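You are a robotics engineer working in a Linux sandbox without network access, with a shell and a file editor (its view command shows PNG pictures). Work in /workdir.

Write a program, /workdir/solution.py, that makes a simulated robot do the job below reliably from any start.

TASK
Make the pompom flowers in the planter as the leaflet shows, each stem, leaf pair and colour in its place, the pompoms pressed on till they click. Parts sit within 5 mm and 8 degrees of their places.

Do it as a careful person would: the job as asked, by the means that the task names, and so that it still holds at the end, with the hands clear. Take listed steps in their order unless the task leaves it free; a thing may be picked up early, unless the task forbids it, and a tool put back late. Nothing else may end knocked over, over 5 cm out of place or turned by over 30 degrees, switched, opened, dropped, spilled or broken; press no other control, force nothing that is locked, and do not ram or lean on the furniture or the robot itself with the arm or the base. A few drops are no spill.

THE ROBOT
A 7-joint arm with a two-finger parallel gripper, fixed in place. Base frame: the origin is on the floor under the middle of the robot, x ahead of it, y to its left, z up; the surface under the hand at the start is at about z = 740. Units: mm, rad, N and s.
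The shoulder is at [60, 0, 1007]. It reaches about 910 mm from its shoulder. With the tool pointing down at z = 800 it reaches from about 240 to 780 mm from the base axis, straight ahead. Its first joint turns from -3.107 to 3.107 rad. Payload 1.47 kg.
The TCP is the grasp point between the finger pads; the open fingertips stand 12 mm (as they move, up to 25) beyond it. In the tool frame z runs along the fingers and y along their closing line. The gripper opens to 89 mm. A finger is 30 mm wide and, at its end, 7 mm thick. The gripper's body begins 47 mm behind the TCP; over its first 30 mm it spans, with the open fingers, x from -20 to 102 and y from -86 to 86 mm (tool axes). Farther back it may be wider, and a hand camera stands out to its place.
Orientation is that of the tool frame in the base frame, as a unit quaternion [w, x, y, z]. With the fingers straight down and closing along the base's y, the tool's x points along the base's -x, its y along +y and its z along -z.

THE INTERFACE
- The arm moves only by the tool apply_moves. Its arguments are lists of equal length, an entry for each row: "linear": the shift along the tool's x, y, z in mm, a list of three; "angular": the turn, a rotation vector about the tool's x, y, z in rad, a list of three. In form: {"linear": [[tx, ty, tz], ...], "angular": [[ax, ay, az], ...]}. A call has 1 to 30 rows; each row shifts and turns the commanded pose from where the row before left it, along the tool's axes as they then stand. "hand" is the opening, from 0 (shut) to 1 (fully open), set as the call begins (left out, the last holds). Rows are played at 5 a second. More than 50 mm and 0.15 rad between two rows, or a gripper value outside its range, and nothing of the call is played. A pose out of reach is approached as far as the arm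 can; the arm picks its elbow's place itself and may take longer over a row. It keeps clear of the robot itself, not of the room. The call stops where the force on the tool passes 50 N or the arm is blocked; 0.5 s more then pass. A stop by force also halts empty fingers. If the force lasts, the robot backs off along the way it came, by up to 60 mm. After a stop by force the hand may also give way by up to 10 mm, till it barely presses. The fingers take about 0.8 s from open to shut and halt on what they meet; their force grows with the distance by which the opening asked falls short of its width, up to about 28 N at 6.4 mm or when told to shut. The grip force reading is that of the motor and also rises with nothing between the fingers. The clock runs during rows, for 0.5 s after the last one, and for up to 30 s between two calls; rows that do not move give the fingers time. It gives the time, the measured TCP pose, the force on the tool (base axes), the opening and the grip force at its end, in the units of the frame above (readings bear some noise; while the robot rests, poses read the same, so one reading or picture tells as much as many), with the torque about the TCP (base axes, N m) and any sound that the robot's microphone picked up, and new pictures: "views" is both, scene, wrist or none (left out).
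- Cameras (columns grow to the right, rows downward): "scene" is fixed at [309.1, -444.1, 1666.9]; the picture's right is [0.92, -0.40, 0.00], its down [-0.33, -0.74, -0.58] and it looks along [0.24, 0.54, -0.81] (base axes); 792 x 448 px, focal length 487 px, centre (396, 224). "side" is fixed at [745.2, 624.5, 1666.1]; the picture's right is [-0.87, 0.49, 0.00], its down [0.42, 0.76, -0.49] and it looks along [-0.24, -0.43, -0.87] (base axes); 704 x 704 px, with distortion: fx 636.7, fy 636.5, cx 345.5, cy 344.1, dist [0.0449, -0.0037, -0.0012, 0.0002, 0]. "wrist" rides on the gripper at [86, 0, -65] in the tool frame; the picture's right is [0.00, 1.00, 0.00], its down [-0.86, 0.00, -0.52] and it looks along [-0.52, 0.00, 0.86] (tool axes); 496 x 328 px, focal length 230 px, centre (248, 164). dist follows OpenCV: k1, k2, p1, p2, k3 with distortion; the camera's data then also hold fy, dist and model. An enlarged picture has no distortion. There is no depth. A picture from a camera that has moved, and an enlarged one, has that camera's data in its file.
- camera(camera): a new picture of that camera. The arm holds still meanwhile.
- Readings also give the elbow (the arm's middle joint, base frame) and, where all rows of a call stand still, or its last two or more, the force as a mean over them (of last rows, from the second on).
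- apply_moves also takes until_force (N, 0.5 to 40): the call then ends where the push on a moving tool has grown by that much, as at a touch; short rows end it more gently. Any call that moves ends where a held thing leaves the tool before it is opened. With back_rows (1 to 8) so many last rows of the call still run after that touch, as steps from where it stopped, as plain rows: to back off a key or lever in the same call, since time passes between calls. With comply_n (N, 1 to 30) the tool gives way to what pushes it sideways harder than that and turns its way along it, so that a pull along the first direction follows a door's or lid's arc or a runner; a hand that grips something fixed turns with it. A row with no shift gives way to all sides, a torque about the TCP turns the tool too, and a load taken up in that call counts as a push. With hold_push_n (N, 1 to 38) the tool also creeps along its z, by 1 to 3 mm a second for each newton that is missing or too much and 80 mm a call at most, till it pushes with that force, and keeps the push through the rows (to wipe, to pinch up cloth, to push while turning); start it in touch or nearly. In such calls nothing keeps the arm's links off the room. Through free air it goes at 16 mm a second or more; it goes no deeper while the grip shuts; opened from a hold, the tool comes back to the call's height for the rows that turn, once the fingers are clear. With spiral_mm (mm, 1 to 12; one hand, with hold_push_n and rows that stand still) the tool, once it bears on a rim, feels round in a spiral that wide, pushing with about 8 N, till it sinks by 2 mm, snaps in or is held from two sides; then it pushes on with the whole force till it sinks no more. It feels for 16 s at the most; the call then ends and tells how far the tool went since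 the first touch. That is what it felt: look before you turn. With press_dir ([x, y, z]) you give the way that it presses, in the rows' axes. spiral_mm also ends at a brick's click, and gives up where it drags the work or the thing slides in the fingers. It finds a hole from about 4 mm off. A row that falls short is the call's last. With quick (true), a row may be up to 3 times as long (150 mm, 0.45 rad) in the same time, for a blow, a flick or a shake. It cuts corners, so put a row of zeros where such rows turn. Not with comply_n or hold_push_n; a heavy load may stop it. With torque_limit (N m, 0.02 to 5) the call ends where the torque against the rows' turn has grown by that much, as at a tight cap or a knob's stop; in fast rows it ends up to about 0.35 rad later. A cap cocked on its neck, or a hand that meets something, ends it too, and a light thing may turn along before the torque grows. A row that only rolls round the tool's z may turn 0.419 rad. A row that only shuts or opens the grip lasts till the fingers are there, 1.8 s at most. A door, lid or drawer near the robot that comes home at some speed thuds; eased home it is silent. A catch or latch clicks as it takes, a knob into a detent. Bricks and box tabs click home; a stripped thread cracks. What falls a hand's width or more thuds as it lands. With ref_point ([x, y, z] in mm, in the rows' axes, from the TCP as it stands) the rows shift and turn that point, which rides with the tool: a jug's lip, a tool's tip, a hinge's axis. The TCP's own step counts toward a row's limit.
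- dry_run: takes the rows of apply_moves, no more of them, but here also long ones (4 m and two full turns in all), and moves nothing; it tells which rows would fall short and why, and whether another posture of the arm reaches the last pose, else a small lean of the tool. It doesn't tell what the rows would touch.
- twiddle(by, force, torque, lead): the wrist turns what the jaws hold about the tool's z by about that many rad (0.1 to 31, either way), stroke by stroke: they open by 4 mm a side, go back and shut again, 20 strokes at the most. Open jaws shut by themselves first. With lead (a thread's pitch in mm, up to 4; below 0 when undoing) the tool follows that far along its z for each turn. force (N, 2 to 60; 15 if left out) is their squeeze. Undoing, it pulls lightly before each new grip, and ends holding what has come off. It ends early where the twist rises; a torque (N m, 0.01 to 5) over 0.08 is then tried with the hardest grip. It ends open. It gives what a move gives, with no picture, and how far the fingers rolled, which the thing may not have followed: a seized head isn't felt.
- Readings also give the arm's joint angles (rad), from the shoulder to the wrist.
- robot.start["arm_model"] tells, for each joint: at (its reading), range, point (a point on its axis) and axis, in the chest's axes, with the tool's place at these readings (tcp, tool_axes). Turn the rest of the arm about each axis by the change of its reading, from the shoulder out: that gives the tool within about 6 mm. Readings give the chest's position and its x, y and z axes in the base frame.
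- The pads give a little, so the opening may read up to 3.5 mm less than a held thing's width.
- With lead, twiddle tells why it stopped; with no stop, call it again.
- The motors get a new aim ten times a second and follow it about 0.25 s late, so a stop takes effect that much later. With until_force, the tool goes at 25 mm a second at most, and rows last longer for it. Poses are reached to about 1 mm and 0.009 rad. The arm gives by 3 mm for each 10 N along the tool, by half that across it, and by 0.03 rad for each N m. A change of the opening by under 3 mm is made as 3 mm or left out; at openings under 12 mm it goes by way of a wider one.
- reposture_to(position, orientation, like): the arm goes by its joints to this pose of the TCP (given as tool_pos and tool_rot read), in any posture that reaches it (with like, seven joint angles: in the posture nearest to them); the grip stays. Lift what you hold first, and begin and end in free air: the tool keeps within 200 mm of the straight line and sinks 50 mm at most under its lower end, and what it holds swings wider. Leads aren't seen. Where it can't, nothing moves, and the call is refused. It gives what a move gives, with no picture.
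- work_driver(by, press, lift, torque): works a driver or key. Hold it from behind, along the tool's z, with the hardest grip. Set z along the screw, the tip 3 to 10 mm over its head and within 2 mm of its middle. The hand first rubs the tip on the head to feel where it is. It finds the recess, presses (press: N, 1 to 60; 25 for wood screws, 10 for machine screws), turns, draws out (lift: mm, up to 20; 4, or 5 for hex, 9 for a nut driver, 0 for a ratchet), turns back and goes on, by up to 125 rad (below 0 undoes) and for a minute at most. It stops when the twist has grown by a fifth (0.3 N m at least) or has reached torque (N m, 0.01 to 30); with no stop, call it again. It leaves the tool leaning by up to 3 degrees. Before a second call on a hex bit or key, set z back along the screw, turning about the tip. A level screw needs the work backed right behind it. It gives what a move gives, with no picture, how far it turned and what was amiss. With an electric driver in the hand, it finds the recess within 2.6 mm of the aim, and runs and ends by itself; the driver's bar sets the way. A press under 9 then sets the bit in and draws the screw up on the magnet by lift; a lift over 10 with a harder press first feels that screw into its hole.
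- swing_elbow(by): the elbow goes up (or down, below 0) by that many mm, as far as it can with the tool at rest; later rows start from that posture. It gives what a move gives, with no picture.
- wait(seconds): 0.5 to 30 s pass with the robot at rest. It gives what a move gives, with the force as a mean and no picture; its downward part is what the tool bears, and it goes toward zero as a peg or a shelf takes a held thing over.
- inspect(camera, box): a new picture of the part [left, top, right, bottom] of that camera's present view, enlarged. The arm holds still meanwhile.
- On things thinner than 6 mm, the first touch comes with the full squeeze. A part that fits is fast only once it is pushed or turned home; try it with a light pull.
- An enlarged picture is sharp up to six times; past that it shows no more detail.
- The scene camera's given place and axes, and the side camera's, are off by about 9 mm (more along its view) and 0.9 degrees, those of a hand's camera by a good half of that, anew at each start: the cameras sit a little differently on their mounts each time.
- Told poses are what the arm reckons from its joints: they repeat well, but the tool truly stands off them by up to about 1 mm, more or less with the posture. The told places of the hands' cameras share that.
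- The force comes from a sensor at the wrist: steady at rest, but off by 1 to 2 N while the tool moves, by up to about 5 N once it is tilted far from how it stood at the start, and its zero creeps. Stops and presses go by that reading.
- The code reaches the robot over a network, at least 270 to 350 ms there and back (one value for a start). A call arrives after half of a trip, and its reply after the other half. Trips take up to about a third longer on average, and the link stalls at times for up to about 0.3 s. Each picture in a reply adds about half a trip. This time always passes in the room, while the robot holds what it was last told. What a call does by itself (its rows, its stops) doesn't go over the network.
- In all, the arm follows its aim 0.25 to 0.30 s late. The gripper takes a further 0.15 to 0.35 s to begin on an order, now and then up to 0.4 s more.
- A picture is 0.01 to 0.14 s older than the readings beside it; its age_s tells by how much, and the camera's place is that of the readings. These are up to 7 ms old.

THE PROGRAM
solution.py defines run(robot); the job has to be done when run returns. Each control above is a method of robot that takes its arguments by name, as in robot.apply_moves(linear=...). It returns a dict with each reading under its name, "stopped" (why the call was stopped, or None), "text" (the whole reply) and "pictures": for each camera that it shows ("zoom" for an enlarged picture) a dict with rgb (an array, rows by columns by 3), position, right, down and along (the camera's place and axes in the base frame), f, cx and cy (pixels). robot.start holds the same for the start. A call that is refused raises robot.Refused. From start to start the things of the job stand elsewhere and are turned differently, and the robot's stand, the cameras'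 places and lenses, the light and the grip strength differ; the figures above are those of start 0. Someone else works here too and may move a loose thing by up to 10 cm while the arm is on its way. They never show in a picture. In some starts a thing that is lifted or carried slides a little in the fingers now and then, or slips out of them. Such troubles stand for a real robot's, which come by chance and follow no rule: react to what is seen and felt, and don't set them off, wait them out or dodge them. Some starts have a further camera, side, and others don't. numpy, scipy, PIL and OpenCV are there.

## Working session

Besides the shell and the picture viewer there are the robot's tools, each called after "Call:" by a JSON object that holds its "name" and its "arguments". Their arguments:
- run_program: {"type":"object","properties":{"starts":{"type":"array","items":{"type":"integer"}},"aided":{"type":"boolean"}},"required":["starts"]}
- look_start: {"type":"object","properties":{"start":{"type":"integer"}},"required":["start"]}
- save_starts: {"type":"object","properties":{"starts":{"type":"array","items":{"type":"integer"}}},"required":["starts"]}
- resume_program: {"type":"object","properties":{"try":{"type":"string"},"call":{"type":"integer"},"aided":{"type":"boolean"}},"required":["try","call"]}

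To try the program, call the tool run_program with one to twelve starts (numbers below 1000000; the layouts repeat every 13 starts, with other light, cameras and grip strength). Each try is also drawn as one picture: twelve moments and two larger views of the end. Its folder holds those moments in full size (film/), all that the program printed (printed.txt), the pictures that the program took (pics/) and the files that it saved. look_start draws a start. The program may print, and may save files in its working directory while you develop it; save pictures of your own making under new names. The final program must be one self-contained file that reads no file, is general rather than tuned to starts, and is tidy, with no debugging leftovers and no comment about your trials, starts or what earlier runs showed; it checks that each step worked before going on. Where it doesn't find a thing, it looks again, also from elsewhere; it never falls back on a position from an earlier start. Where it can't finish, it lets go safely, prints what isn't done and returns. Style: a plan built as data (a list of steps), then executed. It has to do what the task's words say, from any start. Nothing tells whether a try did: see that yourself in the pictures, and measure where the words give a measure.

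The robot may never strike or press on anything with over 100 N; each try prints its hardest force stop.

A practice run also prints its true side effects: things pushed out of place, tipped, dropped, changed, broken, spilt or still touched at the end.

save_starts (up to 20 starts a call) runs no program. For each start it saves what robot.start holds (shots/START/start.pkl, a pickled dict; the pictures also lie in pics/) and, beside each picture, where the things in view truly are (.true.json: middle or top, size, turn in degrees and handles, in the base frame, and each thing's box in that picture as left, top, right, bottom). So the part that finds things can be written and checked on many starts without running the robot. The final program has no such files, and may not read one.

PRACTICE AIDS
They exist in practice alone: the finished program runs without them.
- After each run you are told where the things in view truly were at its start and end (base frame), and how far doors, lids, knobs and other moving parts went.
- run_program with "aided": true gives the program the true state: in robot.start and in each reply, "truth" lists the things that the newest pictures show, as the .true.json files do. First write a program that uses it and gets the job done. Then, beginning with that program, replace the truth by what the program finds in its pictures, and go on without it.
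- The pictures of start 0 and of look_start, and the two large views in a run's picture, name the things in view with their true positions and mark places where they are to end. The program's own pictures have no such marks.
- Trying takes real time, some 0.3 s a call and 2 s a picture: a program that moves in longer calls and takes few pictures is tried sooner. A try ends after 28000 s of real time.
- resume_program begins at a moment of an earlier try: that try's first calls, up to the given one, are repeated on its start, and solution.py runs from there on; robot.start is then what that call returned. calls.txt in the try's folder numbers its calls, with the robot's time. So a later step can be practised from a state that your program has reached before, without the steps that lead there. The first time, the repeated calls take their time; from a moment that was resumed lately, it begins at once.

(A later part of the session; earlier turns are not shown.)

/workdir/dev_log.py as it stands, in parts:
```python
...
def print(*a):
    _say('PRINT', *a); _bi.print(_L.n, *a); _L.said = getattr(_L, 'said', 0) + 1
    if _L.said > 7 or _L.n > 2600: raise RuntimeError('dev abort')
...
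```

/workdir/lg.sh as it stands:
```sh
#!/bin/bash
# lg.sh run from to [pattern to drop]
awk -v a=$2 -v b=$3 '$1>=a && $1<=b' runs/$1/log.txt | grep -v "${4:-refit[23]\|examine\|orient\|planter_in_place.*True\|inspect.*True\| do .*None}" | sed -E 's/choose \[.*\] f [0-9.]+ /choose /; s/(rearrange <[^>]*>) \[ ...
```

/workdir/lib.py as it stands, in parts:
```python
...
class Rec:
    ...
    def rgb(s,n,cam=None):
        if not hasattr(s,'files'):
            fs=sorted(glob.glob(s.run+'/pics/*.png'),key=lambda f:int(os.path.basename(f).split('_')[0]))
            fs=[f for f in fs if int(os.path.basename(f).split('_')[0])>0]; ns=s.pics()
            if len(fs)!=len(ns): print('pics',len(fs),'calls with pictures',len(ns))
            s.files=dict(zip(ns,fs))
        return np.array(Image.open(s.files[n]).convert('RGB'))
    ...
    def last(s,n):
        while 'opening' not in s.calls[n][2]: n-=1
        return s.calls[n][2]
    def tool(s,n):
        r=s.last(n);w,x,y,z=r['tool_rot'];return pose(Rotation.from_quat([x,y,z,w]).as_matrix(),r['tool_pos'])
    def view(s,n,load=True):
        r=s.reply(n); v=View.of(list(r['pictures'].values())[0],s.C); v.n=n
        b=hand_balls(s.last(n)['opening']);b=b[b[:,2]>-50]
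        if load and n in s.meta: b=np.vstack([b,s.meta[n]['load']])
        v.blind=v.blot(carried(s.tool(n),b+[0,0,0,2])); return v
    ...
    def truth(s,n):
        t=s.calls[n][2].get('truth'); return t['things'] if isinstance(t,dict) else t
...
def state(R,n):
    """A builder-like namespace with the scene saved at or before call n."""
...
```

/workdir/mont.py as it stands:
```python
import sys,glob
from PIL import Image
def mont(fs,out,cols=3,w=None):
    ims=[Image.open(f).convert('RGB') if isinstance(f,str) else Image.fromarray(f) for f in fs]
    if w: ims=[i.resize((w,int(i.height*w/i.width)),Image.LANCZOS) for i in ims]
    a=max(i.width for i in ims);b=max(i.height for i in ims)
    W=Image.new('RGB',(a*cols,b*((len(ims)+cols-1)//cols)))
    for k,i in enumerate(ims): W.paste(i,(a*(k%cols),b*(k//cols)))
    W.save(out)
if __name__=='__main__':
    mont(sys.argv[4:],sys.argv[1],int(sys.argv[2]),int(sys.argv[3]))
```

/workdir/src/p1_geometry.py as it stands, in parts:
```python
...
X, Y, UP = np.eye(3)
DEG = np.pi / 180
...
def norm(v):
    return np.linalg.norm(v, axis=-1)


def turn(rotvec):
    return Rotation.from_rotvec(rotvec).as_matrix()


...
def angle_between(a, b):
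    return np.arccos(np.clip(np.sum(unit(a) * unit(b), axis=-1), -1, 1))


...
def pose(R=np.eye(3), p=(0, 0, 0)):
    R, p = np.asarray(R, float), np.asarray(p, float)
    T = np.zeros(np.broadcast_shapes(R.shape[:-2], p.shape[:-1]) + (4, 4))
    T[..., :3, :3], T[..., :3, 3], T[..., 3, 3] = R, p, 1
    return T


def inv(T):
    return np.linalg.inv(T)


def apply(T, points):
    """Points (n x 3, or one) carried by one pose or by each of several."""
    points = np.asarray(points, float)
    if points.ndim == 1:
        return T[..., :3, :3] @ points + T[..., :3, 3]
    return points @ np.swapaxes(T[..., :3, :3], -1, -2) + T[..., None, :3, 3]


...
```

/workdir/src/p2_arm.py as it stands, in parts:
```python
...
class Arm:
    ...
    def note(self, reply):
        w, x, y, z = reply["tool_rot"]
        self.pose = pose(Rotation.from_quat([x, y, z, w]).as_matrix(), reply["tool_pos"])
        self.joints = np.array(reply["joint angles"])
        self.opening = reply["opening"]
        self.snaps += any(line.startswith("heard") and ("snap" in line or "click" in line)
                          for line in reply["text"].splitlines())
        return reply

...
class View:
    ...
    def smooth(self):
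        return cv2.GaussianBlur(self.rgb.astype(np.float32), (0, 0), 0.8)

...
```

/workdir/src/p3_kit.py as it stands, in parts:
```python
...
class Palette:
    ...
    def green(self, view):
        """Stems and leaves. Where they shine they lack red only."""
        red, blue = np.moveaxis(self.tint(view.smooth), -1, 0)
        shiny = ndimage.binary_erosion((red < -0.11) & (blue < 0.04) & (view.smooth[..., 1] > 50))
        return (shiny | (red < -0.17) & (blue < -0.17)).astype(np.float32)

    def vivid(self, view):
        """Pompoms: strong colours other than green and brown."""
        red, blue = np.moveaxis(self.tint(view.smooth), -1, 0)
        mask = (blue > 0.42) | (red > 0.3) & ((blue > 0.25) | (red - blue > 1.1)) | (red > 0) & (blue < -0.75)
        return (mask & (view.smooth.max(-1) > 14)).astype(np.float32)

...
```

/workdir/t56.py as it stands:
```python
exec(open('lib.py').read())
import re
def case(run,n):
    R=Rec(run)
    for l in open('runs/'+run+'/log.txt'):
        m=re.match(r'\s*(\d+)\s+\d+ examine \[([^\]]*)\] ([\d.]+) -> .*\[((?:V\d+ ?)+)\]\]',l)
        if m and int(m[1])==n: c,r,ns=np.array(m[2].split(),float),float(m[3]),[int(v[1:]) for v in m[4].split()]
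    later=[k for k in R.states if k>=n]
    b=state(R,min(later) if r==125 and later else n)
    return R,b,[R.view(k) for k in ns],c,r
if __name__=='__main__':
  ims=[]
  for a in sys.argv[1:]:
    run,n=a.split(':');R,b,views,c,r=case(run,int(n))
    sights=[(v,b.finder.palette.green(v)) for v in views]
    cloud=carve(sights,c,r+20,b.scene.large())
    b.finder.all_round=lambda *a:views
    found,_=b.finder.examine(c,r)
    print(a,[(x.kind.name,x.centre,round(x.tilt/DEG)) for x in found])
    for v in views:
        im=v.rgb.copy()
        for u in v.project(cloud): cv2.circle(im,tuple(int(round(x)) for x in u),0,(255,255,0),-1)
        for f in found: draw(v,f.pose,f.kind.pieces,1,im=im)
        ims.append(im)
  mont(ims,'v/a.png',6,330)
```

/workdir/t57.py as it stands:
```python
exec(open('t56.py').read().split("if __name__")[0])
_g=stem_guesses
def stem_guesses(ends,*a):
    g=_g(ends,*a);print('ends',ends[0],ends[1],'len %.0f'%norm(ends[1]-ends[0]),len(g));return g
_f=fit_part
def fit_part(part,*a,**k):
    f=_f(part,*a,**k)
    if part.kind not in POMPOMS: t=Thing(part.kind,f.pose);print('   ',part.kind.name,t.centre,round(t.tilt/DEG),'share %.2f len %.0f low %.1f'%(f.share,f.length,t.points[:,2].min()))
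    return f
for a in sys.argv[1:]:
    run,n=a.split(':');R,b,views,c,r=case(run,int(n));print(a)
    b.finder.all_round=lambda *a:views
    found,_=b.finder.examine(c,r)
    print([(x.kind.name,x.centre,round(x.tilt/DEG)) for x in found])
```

```bash
cd /workdir; cat > t64.py <<'E'
exec(open('lib.py').read())
R=Rec('029_start159');pal=state(R,400).finder.palette
ims=[]
for n in (405,425,443):
    v=R.view(n,load=False);g=pal.green(v)
    im=v.rgb.copy();im2=v.rgb//2;im2[g>0]=(0,255,0);ims+=[im,im2]
mont(ims,'v/a.png',2,700)
E
python t64.py 2>&1 | tail -3; grep -E "examine" runs/029_start159/log.txt | awk '$1>=100 && $1<=360' | sed -E 's/ +/ /g' | cut -c1-330 | head -14; ./lg.sh 029_start159 1200 1600 "refit[23]\|examine\|orient\|inspect.*True\|planter_in\|check_row\|free\|choose" | grep -E "SLID|PRINT|locate|lower" | cut -c1-170 | head -50
```

```text
 104 232 examine [549.8 351.6 807.1] 91.28 -> [[<medium stem [549.2 351.8 807.2] tilt 0.4 err[0.2 0.8 0.2] tilt 0> <medium stem [605.4 352.3 807.2] tilt 0.3 err[0.4 1.3 0.2] tilt 0>] [V100 V102 V104]] (from 98, cpu 1.3)
 134 295 examine [605.4 352.3 807.2] 91.28 -> [[<long stem [605.2 352.5 823.6] tilt 0.9 err[-111.8 0.5 0.6] tilt 0>] [V130 V132 V134]] (from 128, cpu 0.9)
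 196 412 examine [809. 285.9 810. ] 125 -> [[<long stem [717.4 352.9 823.6] tilt 0.3 err[0.4 0.9 0.6] tilt 0>] [V192 V194 V196]] (from 190, cpu 0.6)
 202 426 examine [607.3 372.3 810. ] 125 -> [[<leaf pair [600.7 426.5 756.4] tilt 0.0 yaw -94 err[-0.3 1.5 0.4] tilt 0 dyaw -0.1> <medium stem [605.6 352.6 807.1] tilt 0.3 err[0.6 1.6 0.1] tilt 0>] [V198 V200 V202]] (from 196, cpu 2.0)
 208 441 examine [494.1 360.7 810. ] 125 -> [[<long stem [493.3 351.2 823.7] tilt 0.5 err[0.3 0.2 0.7] tilt 0>] [V204 V206 V208]] (from 202, cpu 1.3)
 214 455 examine [530.1 499. 810. ] 125 -> [[<leaf pair [573.4 510.5 756.4] tilt 0.0 yaw -101 err[-0.6 1.5 0.4] tilt 0 dyaw -0.2> <leaf pair [505.5 497.2 756.4] tilt 0.0 yaw -89 err[-0.5 1.2 0.4] tilt 0 dyaw -0.2> <leaf pair [600.9 426.8 756.4] tilt 0.0 yaw -94 err[-0.1 1.8 0.4] tilt 0 dyaw -0.5>] [V210 V212 V214]] (from 208, cp
 220 470 examine [718.7 418.2 810. ] 125 -> [[<leaf pair [600.7 426.5 756.4] tilt 0.0 yaw -94 err[-0.3 1.5 0.4] tilt 0 dyaw -0.2> <leaf pair [737.5 426.1 756.4] tilt 0.0 yaw -155 err[-0.5 1.1 0.4] tilt 0 dyaw 0.2> <long stem [717.1 353.2 823.6] tilt 0.2 err[0.1 1.2 0.6] tilt 0>] [V216 V218 V220]] (from 214, cpu 2.1)
 226 484 examine [605.6 352.6 807.1] 91.28 -> [[<medium stem [605.5 352.8 807.1] tilt 0.6 err[0.5 1.8 0.1] tilt 0>] [V222 V224 V226]] (from 220, cpu 1.5)
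 274 589 examine [493.3 351.2 823.7] 107.75 -> [[<leaf pair [600.6 426.9 756.4] tilt 0.0 yaw -95 err[-0.4 1.9 0.4] tilt 0 dyaw -0.6>] [V270 V272 V274]] (from 268, cpu 1.1)
 334 702 examine [489.9 354.2 810. ] 125 -> [[<long stem [492.4 352.7 823.6] tilt 0.9 err[-0.6 1.7 0.6] tilt 0>] [V330 V332 V334]] (from 328, cpu 1.7)
 340 718 examine [546.2 485.6 810. ] 125 -> [[<leaf pair [573.1 510.6 756.4] tilt 0.0 yaw -101 err[-0.9 1.6 0.4] tilt 0 dyaw -0.2> <leaf pair [505.2 497.4 756.4] tilt 0.0 yaw 91 err[-0.8 1.4 0.4] tilt 0 dyaw -0.4>] [V336 V338 V340]] (from 334, cpu 2.2)
 346 732 examine [598. 407.9 810. ] 125 -> [[<leaf pair [600.7 426.5 756.4] tilt 0.0 yaw 86 err[-0.3 1.5 0.4] tilt 0 dyaw 0.3>] [V342 V344 V346]] (from 340, cpu 1.4)
 353 749 examine [721.6 366.3 810. ] 125 -> [[<leaf pair [737.5 426.2 756.4] tilt 0.0 yaw -155 err[-0.5 1.2 0.4] tilt 0 dyaw -0.1> <long stem [717.4 353.2 823.7] tilt 0.2 err[0.4 1.2 0.7] tilt 0>] [V349 V351 V353]] (from 346, cpu 1.4)
 359 761 examine [492.4 352.7 823.6] 107.75 -> [[<leaf pair [600.7 426.8 756.4] tilt 0.0 yaw -94 err[-0.3 1.8 0.4] tilt 0 dyaw -0.2> <long stem [493. 352. 823.7] tilt 0.1 err[-0. 1. 0.7] tilt 0>] [V355 V357 V359]] (from 353, cpu 1.6)
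1222 2960 locate orange pompom -> <orange pompom [ 361.2 -371. 760.3] tilt 0.0 err[0.2 0. 0.3] tilt 0> (from 1206, cpu 1.3)
1239 2998 SLID [ -9.6 -0. -19.6] <orange pompom [681.1 53.7 967.8] tilt 0.1 err[-12.9 9.7 -13.2] tilt 17>
1243 3011 lower [689.3 46.9 888.3] [ 0. -0. 1.] 13.70 -> [18.40 False] (from 1239)
1251 3025 lower [688.8 47.4 888.3] [-0. -0. 1.] 13.70 -> [17.21 False] (from 1247)
1259 3040 lower [690.5 45.9 888.3] [-0. -0. 1.] 13.70 -> [18.08 False] (from 1255)
1267 3055 lower [688.1 47.9 888.3] [-0. -0. 1.] 13.70 -> [16.66 False] (from 1263)
1275 3069 lower [688.6 45.9 888.3] [ 0. -0. 1.] 13.70 -> [17.40 False] (from 1271)
1283 3084 lower [690.1 48.2 888.3] [-0. -0. 1.] 13.70 -> [17.75 False] (from 1279)
1291 3098 lower [691.7 44.9 888.3] [-0. -0. 1.] 13.70 -> [18.08 False] (from 1287)
1299 3112 lower [686.6 48.8 888.3] [ 0. -0. 1.] 13.70 -> [15.57 False] (from 1295)
1300 3116 PRINT orange pompom at hole 5: the orange pompom doesn't go on
1378 3291 locate orange pompom -> <orange pompom [ 304.6 -404.3 759.8] tilt 91.1 err[ 0.6 0.7 -1.2] tilt 90> (from 1372)
1411 3429 locate orange pompom -> <orange pompom [ 356.3 -375.1 760.3] tilt 0.0 err[0.3 0.9 0.3] tilt 0> (from 1395, cpu 1.6)
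1432 3476 lower [689.3 47.1 888.3] [ 0. -0. 1.] 13.70 -> [11.84 True] (from 1428)
1474 3618 locate pink pompom -> <pink pompom [ 494.6 -156.8 765.8] tilt 0.0 err[-0.4 1.2 -0.2] tilt 0> (from 1451, cpu 1.9)
1495 3666 lower [507.9 87.1 921.3] [ 0. -0. 1.] 13.70 -> [11.91 True] (from 1491)
1525 3749 locate red pompom -> <red pompom [ 692.8 -105.3 766.2] tilt 0.0 err[-0.2 0.7 0.2] tilt 0> (from 1508, cpu 1.3)
1560 3875 locate red pompom -> <red pompom [ 364.8 -375.4 760. ] tilt 0.0 err[ 0.8 0.6 -0. ] tilt 0> (from 1544, cpu 1.3)
1577 3916 SLID [-12.1 -0.4 -23. ] <red pompom [ 616.5 59.2 1004.1] tilt 0.3 err[-12.5 -2.8 -9.9] tilt 19>
1581 3929 lower [629.2 60.7 921.3] [0. 0. 1.] 13.70 -> [12.83 True] (from 1577)
1591 3946 PRINT red pompom at hole 4: the red pompom isn't seen in its place
```

View /workdir/v/a.png

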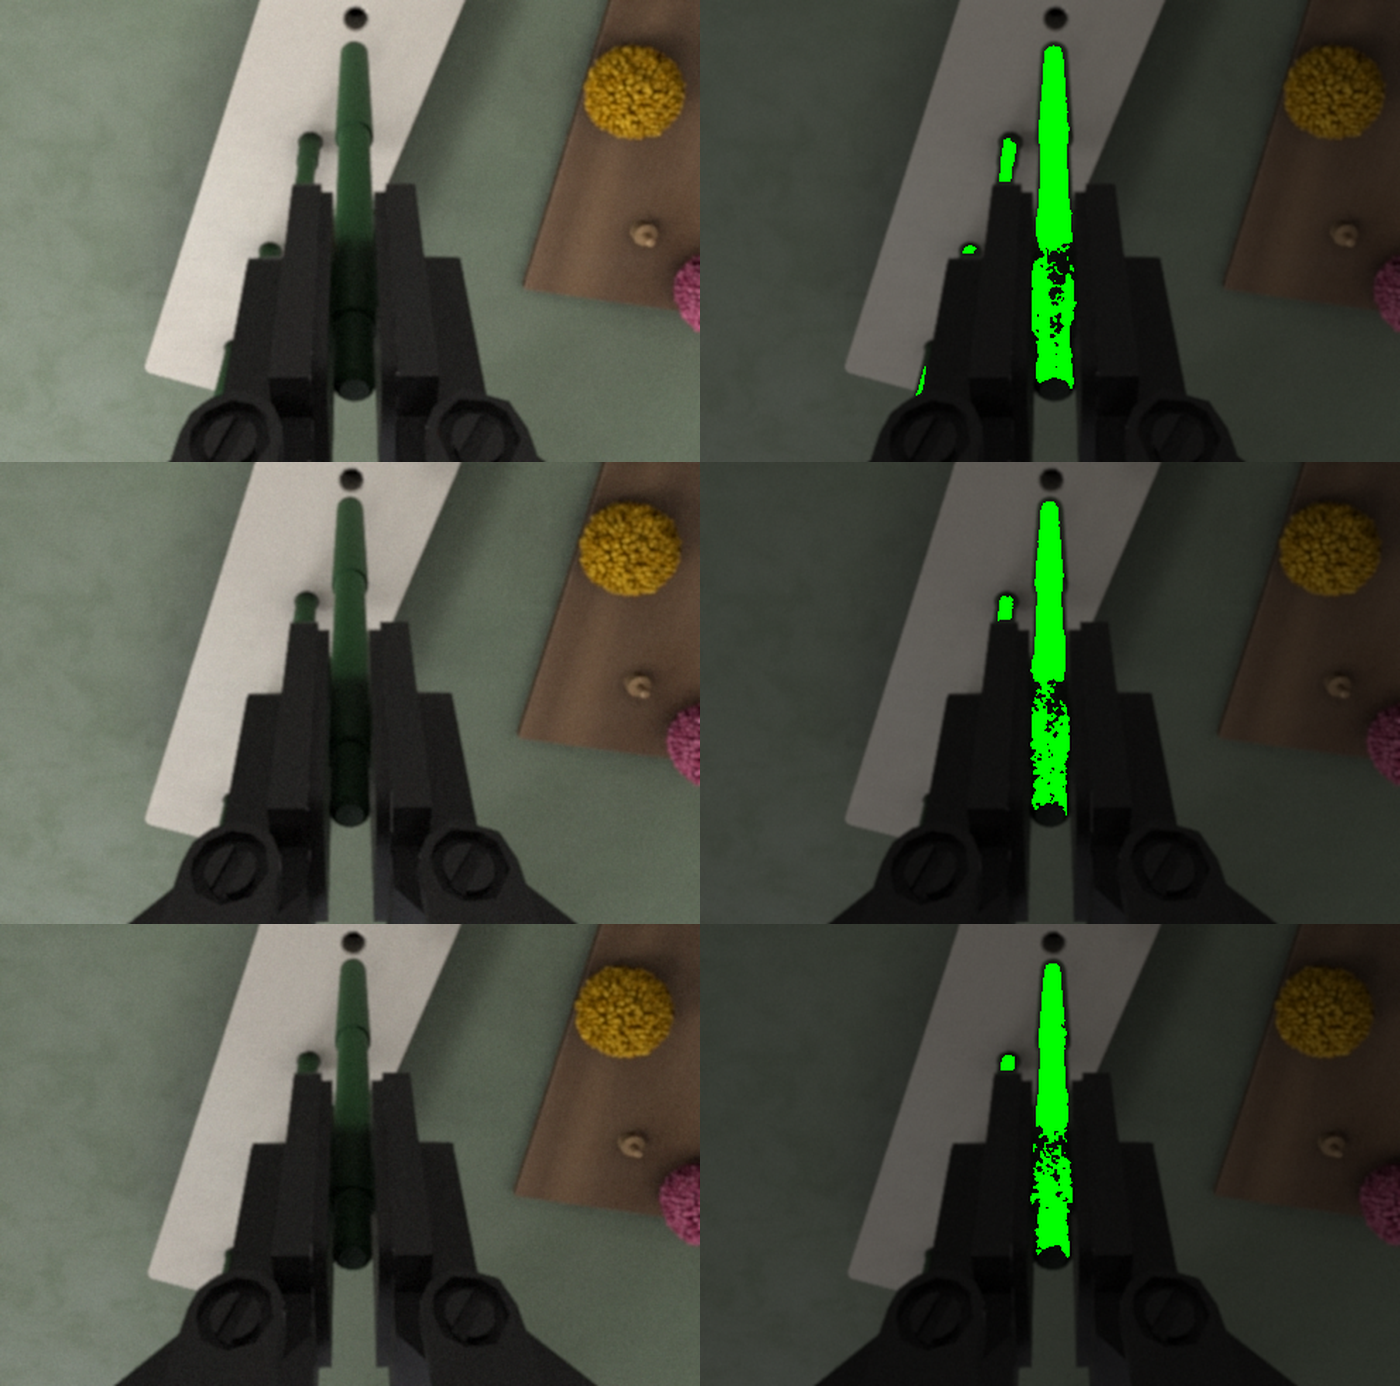

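```bash
cd /workdir; grep -l "gauge" t*.py; for r in runs/02[3679]_* runs/028_*; do grep -H "SLID" $r/log.txt | sed -E 's/runs\///; s/\/log.txt//; s/ +/ /g' | cut -c1-150; done | head -70; cat > t64.py <<'E'
exec(open('lib.py').read())
R=Rec('029_start159');pal=state(R,400).finder.palette
ims=[]
for n in (1239,1428,1577):
    v=R.view(n,load=False);g=pal.vivid(v)
    im=v.rgb.copy();im2=v.rgb//2;im2[g>0]=(0,255,0);im2[v.blind>0]//=2;ims+=[im,im2]
    print(n,[ (t['centre'],t['tilt']) for t in R.truth(n) if 'pompom head' in t['name'] and t['centre'][2]>935],R.tool(n)[:3,3],R.meta[n]['load'],R.last(n)['opening'])
mont(ims,'v/a.png',2,560)
E
python t64.py 2>&1 | tail -3
```

```text
t37.py
t38.py
027_start141:1569 3601 SLID [-22.8 -0.1 -14. ] <red pompom [482.4 1.3 995.5] tilt 0.1 err[-21.6 -10.7 -19.5] tilt 33>
029_start158:1064 2720 SLID [-0.7 0.9 -5.7] <orange pompom [587.9 -93.1 953.8] tilt 0.3 err[-0.1 -1.1 -1.2] tilt 1>
029_start159: 405 860 SLID [-5.8 -0.5 10. ] <long stem [623.8 60.9 911.7] tilt 1.5 err[ -5.2 -0.1 -10.3] tilt 1>
029_start159: 425 903 SLID [-7.5 -0.2 21.4] <long stem [625.7 61.1 897.6] tilt 0.2 err[ -8.3 0.1 -10.4] tilt 3>
029_start159: 443 943 SLID [-4.8 -0.3 16.9] <long stem [628.4 61.1 900.9] tilt 1.0 err[-7.6 0.1 -8.1] tilt 4>
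029_start159: 461 982 SLID [-6.4 -0.1 16. ] <long stem [627.1 61.6 915. ] tilt 1.7 err[-6.9 -0.4 -8. ] tilt 5>
029_start159: 578 1285 SLID [-2.5 -0.4 8.9] <long stem [621.4 67.5 901.1] tilt 1.5 err[-6.6 5.5 -5.9] tilt 0>
029_start159: 586 1312 SLID [3.2 0.8 5.4] <long stem [628.4 60.4 907.4] tilt 0.3 err[-5.6 6.4 -6.6] tilt 1>
029_start159: 605 1353 SLID [4.7 0.3 4.4] <long stem [629.7 60. 901.9] tilt 0.6 err[-5.3 7. -6.1] tilt 0>
029_start159: 632 1406 SLID [5.3 0.3 4.1] <long stem [629.8 59.9 901.2] tilt 0.8 err[-5.2 6.9 -6.8] tilt 0>
029_start159:1239 2998 SLID [ -9.6 -0. -19.6] <orange pompom [681.1 53.7 967.8] tilt 0.1 err[-12.9 9.7 -13.2] tilt 17>
029_start159:1577 3916 SLID [-12.1 -0.4 -23. ] <red pompom [ 616.5 59.2 1004.1] tilt 0.3 err[-12.5 -2.8 -9.9] tilt 19>
028_start142: 924 2890 SLID [-0.1 0.2 -5.2] <orange pompom [692.6 -22.6 953.7] tilt 0.2 err[-0.4 0.4 -0.3] tilt 0>
1239 [([694.0, 44.0, 981.0], 17)] [688.7  47.3 954.7] [[-0.35 -0.46  6.54 22.6 ]] 36.5
1428 [([690.0, 48.0, 948.0], 0)] [689.5  48.6 954.9] [[-0.05  0.7   7.2  22.6 ]] 41.3
1577 [([629.0, 62.0, 1014.0], 19)] [627.8  61.3 988.1] [[ 0.55  0.03  7.05 22.6 ]] 36.7
```

View /workdir/v/a.png

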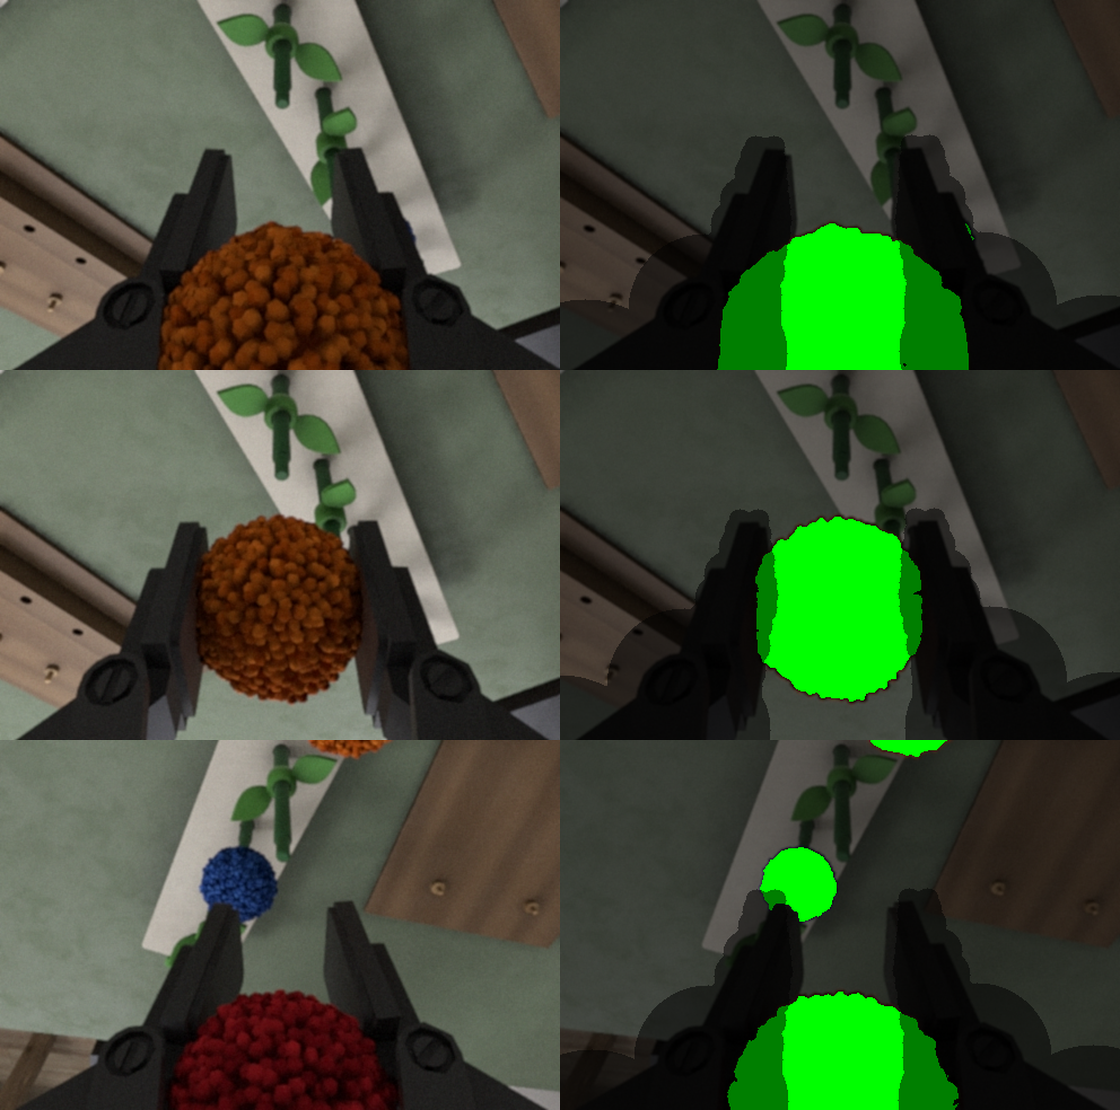

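```bash
cd /workdir; cat > t64.py <<'E'
exec(open('lib.py').read())
for run,a,b in (('029_start159',1228,1240),('029_start159',1566,1578),('027_start141',1556,1570)):
    R=Rec(run);print(run)
    for n in range(a,b):
        name,kw,r=R.calls[n]
        if 'opening' not in r: continue
        T=R.tool(n);t=[t for t in R.truth(n) or [] if 'pompom head' in t['name'] and norm(T[:3,3]-t['centre'])<90]
        print(n,name,len(kw.get('linear',[])),kw.get('hand',''),kw.get('until_force',''),T[:3,3],r['opening'],r['gripper_force'],r['wrist_force'],[(apply(inv(T),np.array(x['centre'])).round(),x['tilt']) for x in t])
E
python t64.py 2>&1 | cut -c1-200; grep -E "take <(orange|red)" runs/029_start159/log.txt | sed -E 's/ +/ /g' | cut -c1-220
```

```text
029_start159
1228 apply_moves 7  12 [ 360.8 -371.1  817.2] 57.5 0.1 [0.5, -1.1, -1.0] [(array([ 0., -0., 57.]), 0)]
1230 apply_moves 9  6 [ 360.2 -371.   772.9] 57.5 0.0 [0.3, -1.1, -0.9] [(array([ 1., -1., 13.]), 0)]
1231 apply_moves 1  6 [ 360.8 -371.5  770.8] 57.5 0.1 [0.3, -1.2, -0.9] [(array([-0., -0., 11.]), 0)]
1232 apply_moves 1  6 [ 360.7 -371.6  766.4] 57.5 0.0 [0.3, -1.2, -0.9] [(array([-0., -1.,  6.]), 0)]
1233 apply_moves 1 0.0  [ 360.6 -371.7  766.8] 40.8 27.5 [0.2, -1.1, -0.8] [(array([-0.,  1.,  7.]), 0)]
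1234 apply_moves 1   [ 360.6 -371.7  766.8] 40.8 27.1 [0.3, -0.9, -0.9] [(array([-0.,  1.,  7.]), 0)]
1235 apply_moves 10  25 [ 361.1 -371.3  816.3] 40.8 27.9 [0.3, -1.1, -1.1] [(array([-0., -0.,  6.]), 0)]
1236 apply_moves 20   [689.3  47.5 978. ] 36.5 26.1 [0.3, -1.2, -0.9] [(array([  6.,  -0., -26.]), 17)]
1238 apply_moves 5   [688.7  47.3 954.7] 36.5 26.6 [0.4, -1.2, -1.1] [(array([  5.,   0., -26.]), 17)]
029_start159
1566 apply_moves 6  12 [ 364.9 -375.8  816.7] 57.5 0.2 [0.2, -0.6, -0.9] [(array([-1.,  1., 57.]), 0)]
1568 apply_moves 9  6 [ 363.7 -376.2  772.9] 57.5 0.0 [0.2, -0.5, -0.8] [(array([ 0., -0., 13.]), 0)]
1569 apply_moves 1  6 [ 363.8 -376.2  769.9] 57.5 0.0 [0.3, -0.6, -0.8] [(array([-0., -0., 10.]), 0)]
1570 apply_moves 1  6 [ 363.3 -375.8  767.1] 57.5 0.1 [0.3, -0.3, -1.1] [(array([ 1., -0.,  7.]), 0)]
1571 apply_moves 1 0.0  [ 363.7 -375.3  767. ] 39.7 27.7 [0.5, -0.3, -1.0] [(array([1., 0., 7.]), 0)]
1572 apply_moves 1   [ 363.7 -375.3  767. ] 39.7 27.5 [0.4, -0.4, -0.8] [(array([1., 0., 7.]), 0)]
1573 apply_moves 11  25 [ 363.6 -375.7  816.7] 39.7 27.2 [0.7, -0.6, -1.1] [(array([ 0., -0.,  7.]), 0)]
1574 apply_moves 21   [627.2  62.5 978.8] 36.7 25.2 [0.4, -0.6, -1.1] [(array([  1.,  -0., -26.]), 19)]
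1576 apply_moves 5   [627.8  61.3 988.1] 36.7 25.4 [0.4, -0.4, -1.0] [(array([  1.,  -0., -26.]), 19)]
027_start141
1556 apply_moves 19  12 [ 318.1 -354.2  849.9] 57.2 0.0 [0.7, -0.7, 0.8] []
1558 apply_moves 7  12 [ 341.2 -398.6  816.4] 57.2 0.0 [0.8, -0.8, 0.7] [(array([-0., -0., 56.]), 0)]
1560 apply_moves 9  6 [ 341.4 -398.9  772.6] 57.2 0.0 [0.6, -0.6, 0.5] [(array([-1., -0., 13.]), 0)]
1561 apply_moves 1  6 [ 341.7 -399.2  769.8] 57.2 0.0 [0.8, -0.5, 0.5] [(array([-1.,  0., 10.]), 0)]
1562 apply_moves 1  6 [ 341.5 -397.5  766.8] 57.2 0.1 [0.5, -0.8, 0.9] [(array([0., 1., 7.]), 0)]
1563 apply_moves 1 0.0  [ 341.5 -397.6  766.9] 40.5 25.7 [0.5, -0.7, 0.8] [(array([0., 1., 7.]), 0)]
1564 apply_moves 1   [ 341.5 -397.6  766.9] 40.5 25.3 [0.5, -0.6, 0.6] [(array([0., 1., 7.]), 0)]
1565 apply_moves 11  25 [ 340.6 -398.2  816.3] 40.5 25.3 [0.7, -0.6, 0.5] [(array([-0.,  0.,  6.]), 0)]
1566 apply_moves 19   [501.7  12.7 978.6] 36.7 23.7 [0.7, -1.2, 0.6] [(array([  1.,   0., -26.]), 33)]
1568 apply_moves 5   [502.   11.2 988.4] 36.7 24.0 [0.7, -0.7, 0.6] [(array([  2.,   0., -27.]), 33)]
1200 2868 take <orange pompom [ 727.9 -228.6 766.7] tilt 0.0 err[ -0.1 0.4 -48.3] tilt 0> <grip w40 o58 cost 0.0 at [ 0. 0. 26.8] axis [ 0. -0. -100.]> -> None (from 1187, cpu 0.3)
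1235 2990 take <orange pompom [ 361.2 -371. 760.3] tilt 0.0 err[ 0.2 0. -49.7] tilt 0> <grip w40 o58 cost 0.7 at [ 0. 0. 26.8] axis [ -0. -0. -100.]> -> None (from 1222, cpu 0.3)
1389 3321 take <orange pompom [ 304.6 -404.3 759.8] tilt 91.1 err[ 0.6 0.7 -51.2] tilt 90> <grip w40 o58 cost 5.3 at [17.3 -0. 27.8] axis [-87. -0. -50.]> -> None (from 1378, cpu 0.1)
1424 3460 take <orange pompom [ 356.3 -375.1 760.3] tilt 0.0 err[ 0.3 -0.1 -49.7] tilt 0> <grip w40 o58 cost 0.7 at [ 0. 0. 26.8] axis [ -0. -0. -100.]> -> None (from 1411, cpu 0.3)
1538 3781 take <red pompom [ 692.8 -105.3 766.2] tilt 0.0 err[ -0.2 0.7 -50.8] tilt 0> <grip w40 o58 cost 0.0 at [ 0. 0. 26.8] axis [ 0. -0. -100.]> -> None (from 1525, cpu 0.3)
1573 3908 take <red pompom [ 364.8 -375.4 760. ] tilt 0.0 err[ 0.8 0.6 -50. ] tilt 0> <grip w40 o58 cost 0.7 at [ 0. 0. 26.8] axis [ -0. -0. -100.]> -> None (from 1560, cpu 0.3)
1680 4131 take <red pompom [770.4 322.4 760.6] tilt 0.0 err[ -0.6 0.4 -50.4] tilt 146> <grip w40 o58 cost 0.9 at [ 5.2 -0. 30.2] axis [-26. 0. -97.]> -> None (from 1668, cpu 0.2)
1704 4210 take <red pompom [326.3 367.6 760.6] tilt 148.0 err[ -0.7 2.6 -50.4] tilt 147> <grip w40 o58 cost 1.0 at [-17.3 0. 0.8] axis [87. 0. 50.]> -> None (from 1692, cpu 0.2)
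1735 4305 take <red pompom [332.3 369.9 759.9] tilt 91.9 err[ 0.3 1.9 -51.1] tilt 90> <grip w40 o58 cost 1.5 at [-17.3 0. 20.8] axis [ 87. 0. -50.]> -> None (from 1723, cpu 0.2)
1773 4432 take <red pompom [328.5 372.9 759.8] tilt 0.0 err[ -0.5 0.9 -50.2] tilt 0> <grip w40 o58 cost 0.7 at [-0. 0. 26.8] axis [ 0. 0. -100.]> -> None (from 1760, cpu 0.4)
```

```bash
cd /workdir; cat > t64.py <<'E'
exec(open('lib.py').read())
for run,n in (('029_start159',1236),('029_start159',1425),('029_start159',1574),('027_start141',1566)):
    R=Rec(run);name,kw,r=R.calls[n];T=R.tool(n-1);print(run,n,np.array(R.last(n-1)['joint angles']),np.array(r['joint angles']),r['t']-R.last(n-1)['t'],r['text'][-150:].replace('\n',' | ') if 'heard' in r['text'] else '')
    o=[]
    for l,a in zip(kw['linear'],kw['angular']):
        T=T@pose(turn(a),l);o.append('(%d %d %d|%d)'%(*T[:3,3],angle_between(T[:3,2],-UP)/DEG))
    print(' '.join(o))
E
python t64.py 2>&1 | cut -c1-600; grep -B1 -A3 "^1235\b\|^ *1236\b" runs/029_start159/calls.txt | cut -c1-200 | head
```

```text
029_start159 1236 [-0.75  0.26 -0.14  2.2   0.06  0.7  -0.14] [-0.    0.58  0.12  1.21 -0.07  1.36  0.76] 5.099999999999909 
(361 -371 844|0) (390 -362 851|0) (418 -352 859|0) (447 -339 867|0) (474 -323 875|0) (501 -305 883|0) (527 -285 891|0) (551 -263 899|0) (574 -239 907|0) (595 -213 915|0) (614 -185 923|0) (632 -155 932|0) (647 -124 940|0) (660 -91 948|0) (671 -58 955|0) (679 -23 963|0) (685 11 971|0) (689 47 979|0) (689 47 979|0) (689 47 979|0)
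029_start159 1425 [-1.14  0.26  0.24  2.19 -0.09  0.7  -0.05] [-0.24  0.62  0.49  1.2  -0.28  1.38  0.88] 5.099999999999909 
(355 -375 844|0) (385 -366 852|0) (414 -356 860|0) (443 -343 868|0) (471 -327 876|0) (498 -309 884|0) (524 -289 892|0) (549 -267 900|0) (572 -242 908|0) (594 -216 916|0) (614 -187 924|0) (632 -157 932|0) (647 -126 940|0) (660 -93 948|0) (671 -59 956|0) (680 -23 964|0) (686 11 972|0) (689 48 979|0) (689 48 979|0) (689 48 979|0)
029_start159 1574 [-0.77  0.27 -0.12  2.18  0.04  0.7  -0.13] [-0.14  0.35  0.3   1.57 -0.11  1.24 -0.04] 5.200000000000273 
(363 -375 841|0) (363 -375 865|0) (363 -375 889|0) (391 -361 895|0) (417 -344 900|0) (443 -325 906|0) (467 -304 912|0) (491 -282 917|0) (513 -257 923|0) (533 -231 928|0) (552 -203 934|0) (569 -174 940|0) (584 -143 945|0) (597 -111 951|0) (607 -78 957|0) (616 -44 962|0) (622 -10 968|0) (626 25 974|0) (628 60 979|0) (628 60 979|0) (628 60 979|0)
027_start141 1566 [-0.94  0.28 -0.02  2.16  0.01  0.71  0.09] [-0.39 -0.1   0.41  2.12  0.04  1.13 -0.46] 4.900000000000091 
(340 -398 840|0) (340 -398 865|0) (340 -398 889|0) (366 -375 896|0) (390 -351 903|0) (411 -325 909|0) (431 -298 916|0) (449 -269 923|0) (464 -239 929|0) (477 -209 936|0) (488 -178 942|0) (496 -146 948|0) (502 -115 955|0) (505 -83 961|0) (506 -51 967|0) (505 -19 973|0) (502 11 979|0) (502 11 979|0) (502 11 979|0)
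1234 2987.6 s apply_moves
1235 2990.5 s apply_moves
1236 2995.6 s apply_moves
1237 2996.0 s camera
1238 2998.2 s apply_moves
1239 2998.6 s inspect
```

```bash
cd /workdir; python t57.py 029_start159:134 029_start159:274 2>&1 | cut -c1-200 | head -30; python t56.py 029_start159:134 029_start159:274 >/dev/null 2>&1; cat > t64.py <<'E'
exec(open('lib.py').read())
R=Rec('029_start159');pal=state(R,400).finder.palette
ims=[]
for n in (130,132,134,270,272,274):
    v=R.view(n);g=pal.green(v)
    im2=v.rgb.copy();im2[g>0]=(0,255,0);ims+=[v.rgb,im2]
mont(ims,'v/a.png',4,450)
v=R.view(405,load=False);h,w=v.rgb.shape[:2];print(v.rgb.shape)
for y in range(int(h*.3),int(h*.9),int(h*.04)): print(y,v.smooth[y,int(w*.505)].round(),v.smooth[y,int(w*.56)].round())
print(pal.table_chroma)
E
python t64.py 2>&1 | tail -20
```

```text
029_start159:134
ends [605.5  461.5  747.35] [598.09 395.81 760.64] len 67 2
    leaf pair [600.9  426.6  756.69] 1 share 0.84 len 474 low 746.1
    leaf pair [600.9  426.6  756.69] 1 share 0.84 len 474 low 746.1
    leaf pair [600.91 426.6  756.69] 1 share 0.84 len 474 low 746.1
ends [605.45 352.75 768.46] [603.92 352.55 885.52] len 117 1
    long stem [605.07 352.64 821.94] 1 share 0.51 len 482 low 744.2
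[('long stem', array([605.04, 352.62, 823.64]), 1)]
029_start159:274
ends [607.99 460.13 740.48] [593.62 391.21 769.95] len 76 2
    leaf pair [600.57 426.94 757.27] 2 share 0.83 len 438 low 746.5
    leaf pair [600.57 426.94 757.27] 2 share 0.83 len 438 low 746.5
    leaf pair [600.57 426.94 757.27] 2 share 0.83 len 438 low 746.5
ends [491.87 353.66 768.45] [495.28 350.46 918.7 ] len 150 0
ends [506.78 479.35 750.9 ] [502.34 465.66 784.25] len 36 0
[('leaf pair', array([600.57, 426.94, 756.45]), 0)]
(328, 496, 3)
98 [43. 67. 42.] [176. 169. 158.]
111 [39. 66. 40.] [196. 189. 178.]
124 [40. 66. 40.] [125. 123. 113.]
137 [40. 64. 39.] [37. 37. 35.]
150 [35. 60. 35.] [39. 37. 35.]
163 [33. 53. 32.] [37. 37. 34.]
176 [22. 32. 20.] [38. 36. 35.]
189 [21. 29. 20.] [37. 36. 34.]
202 [19. 27. 17.] [34. 33. 32.]
215 [19. 27. 18.] [35. 34. 32.]
228 [15. 22. 15.] [32. 31. 30.]
241 [18. 25. 16.] [36. 34. 33.]
254 [16. 25. 16.] [34. 33. 31.]
267 [11. 18. 11.] [17. 17. 15.]
280 [31. 34. 31.] [16. 15. 16.]
293 [114. 123. 106.] [24. 24. 24.]
[-0.08 -0.16]
```

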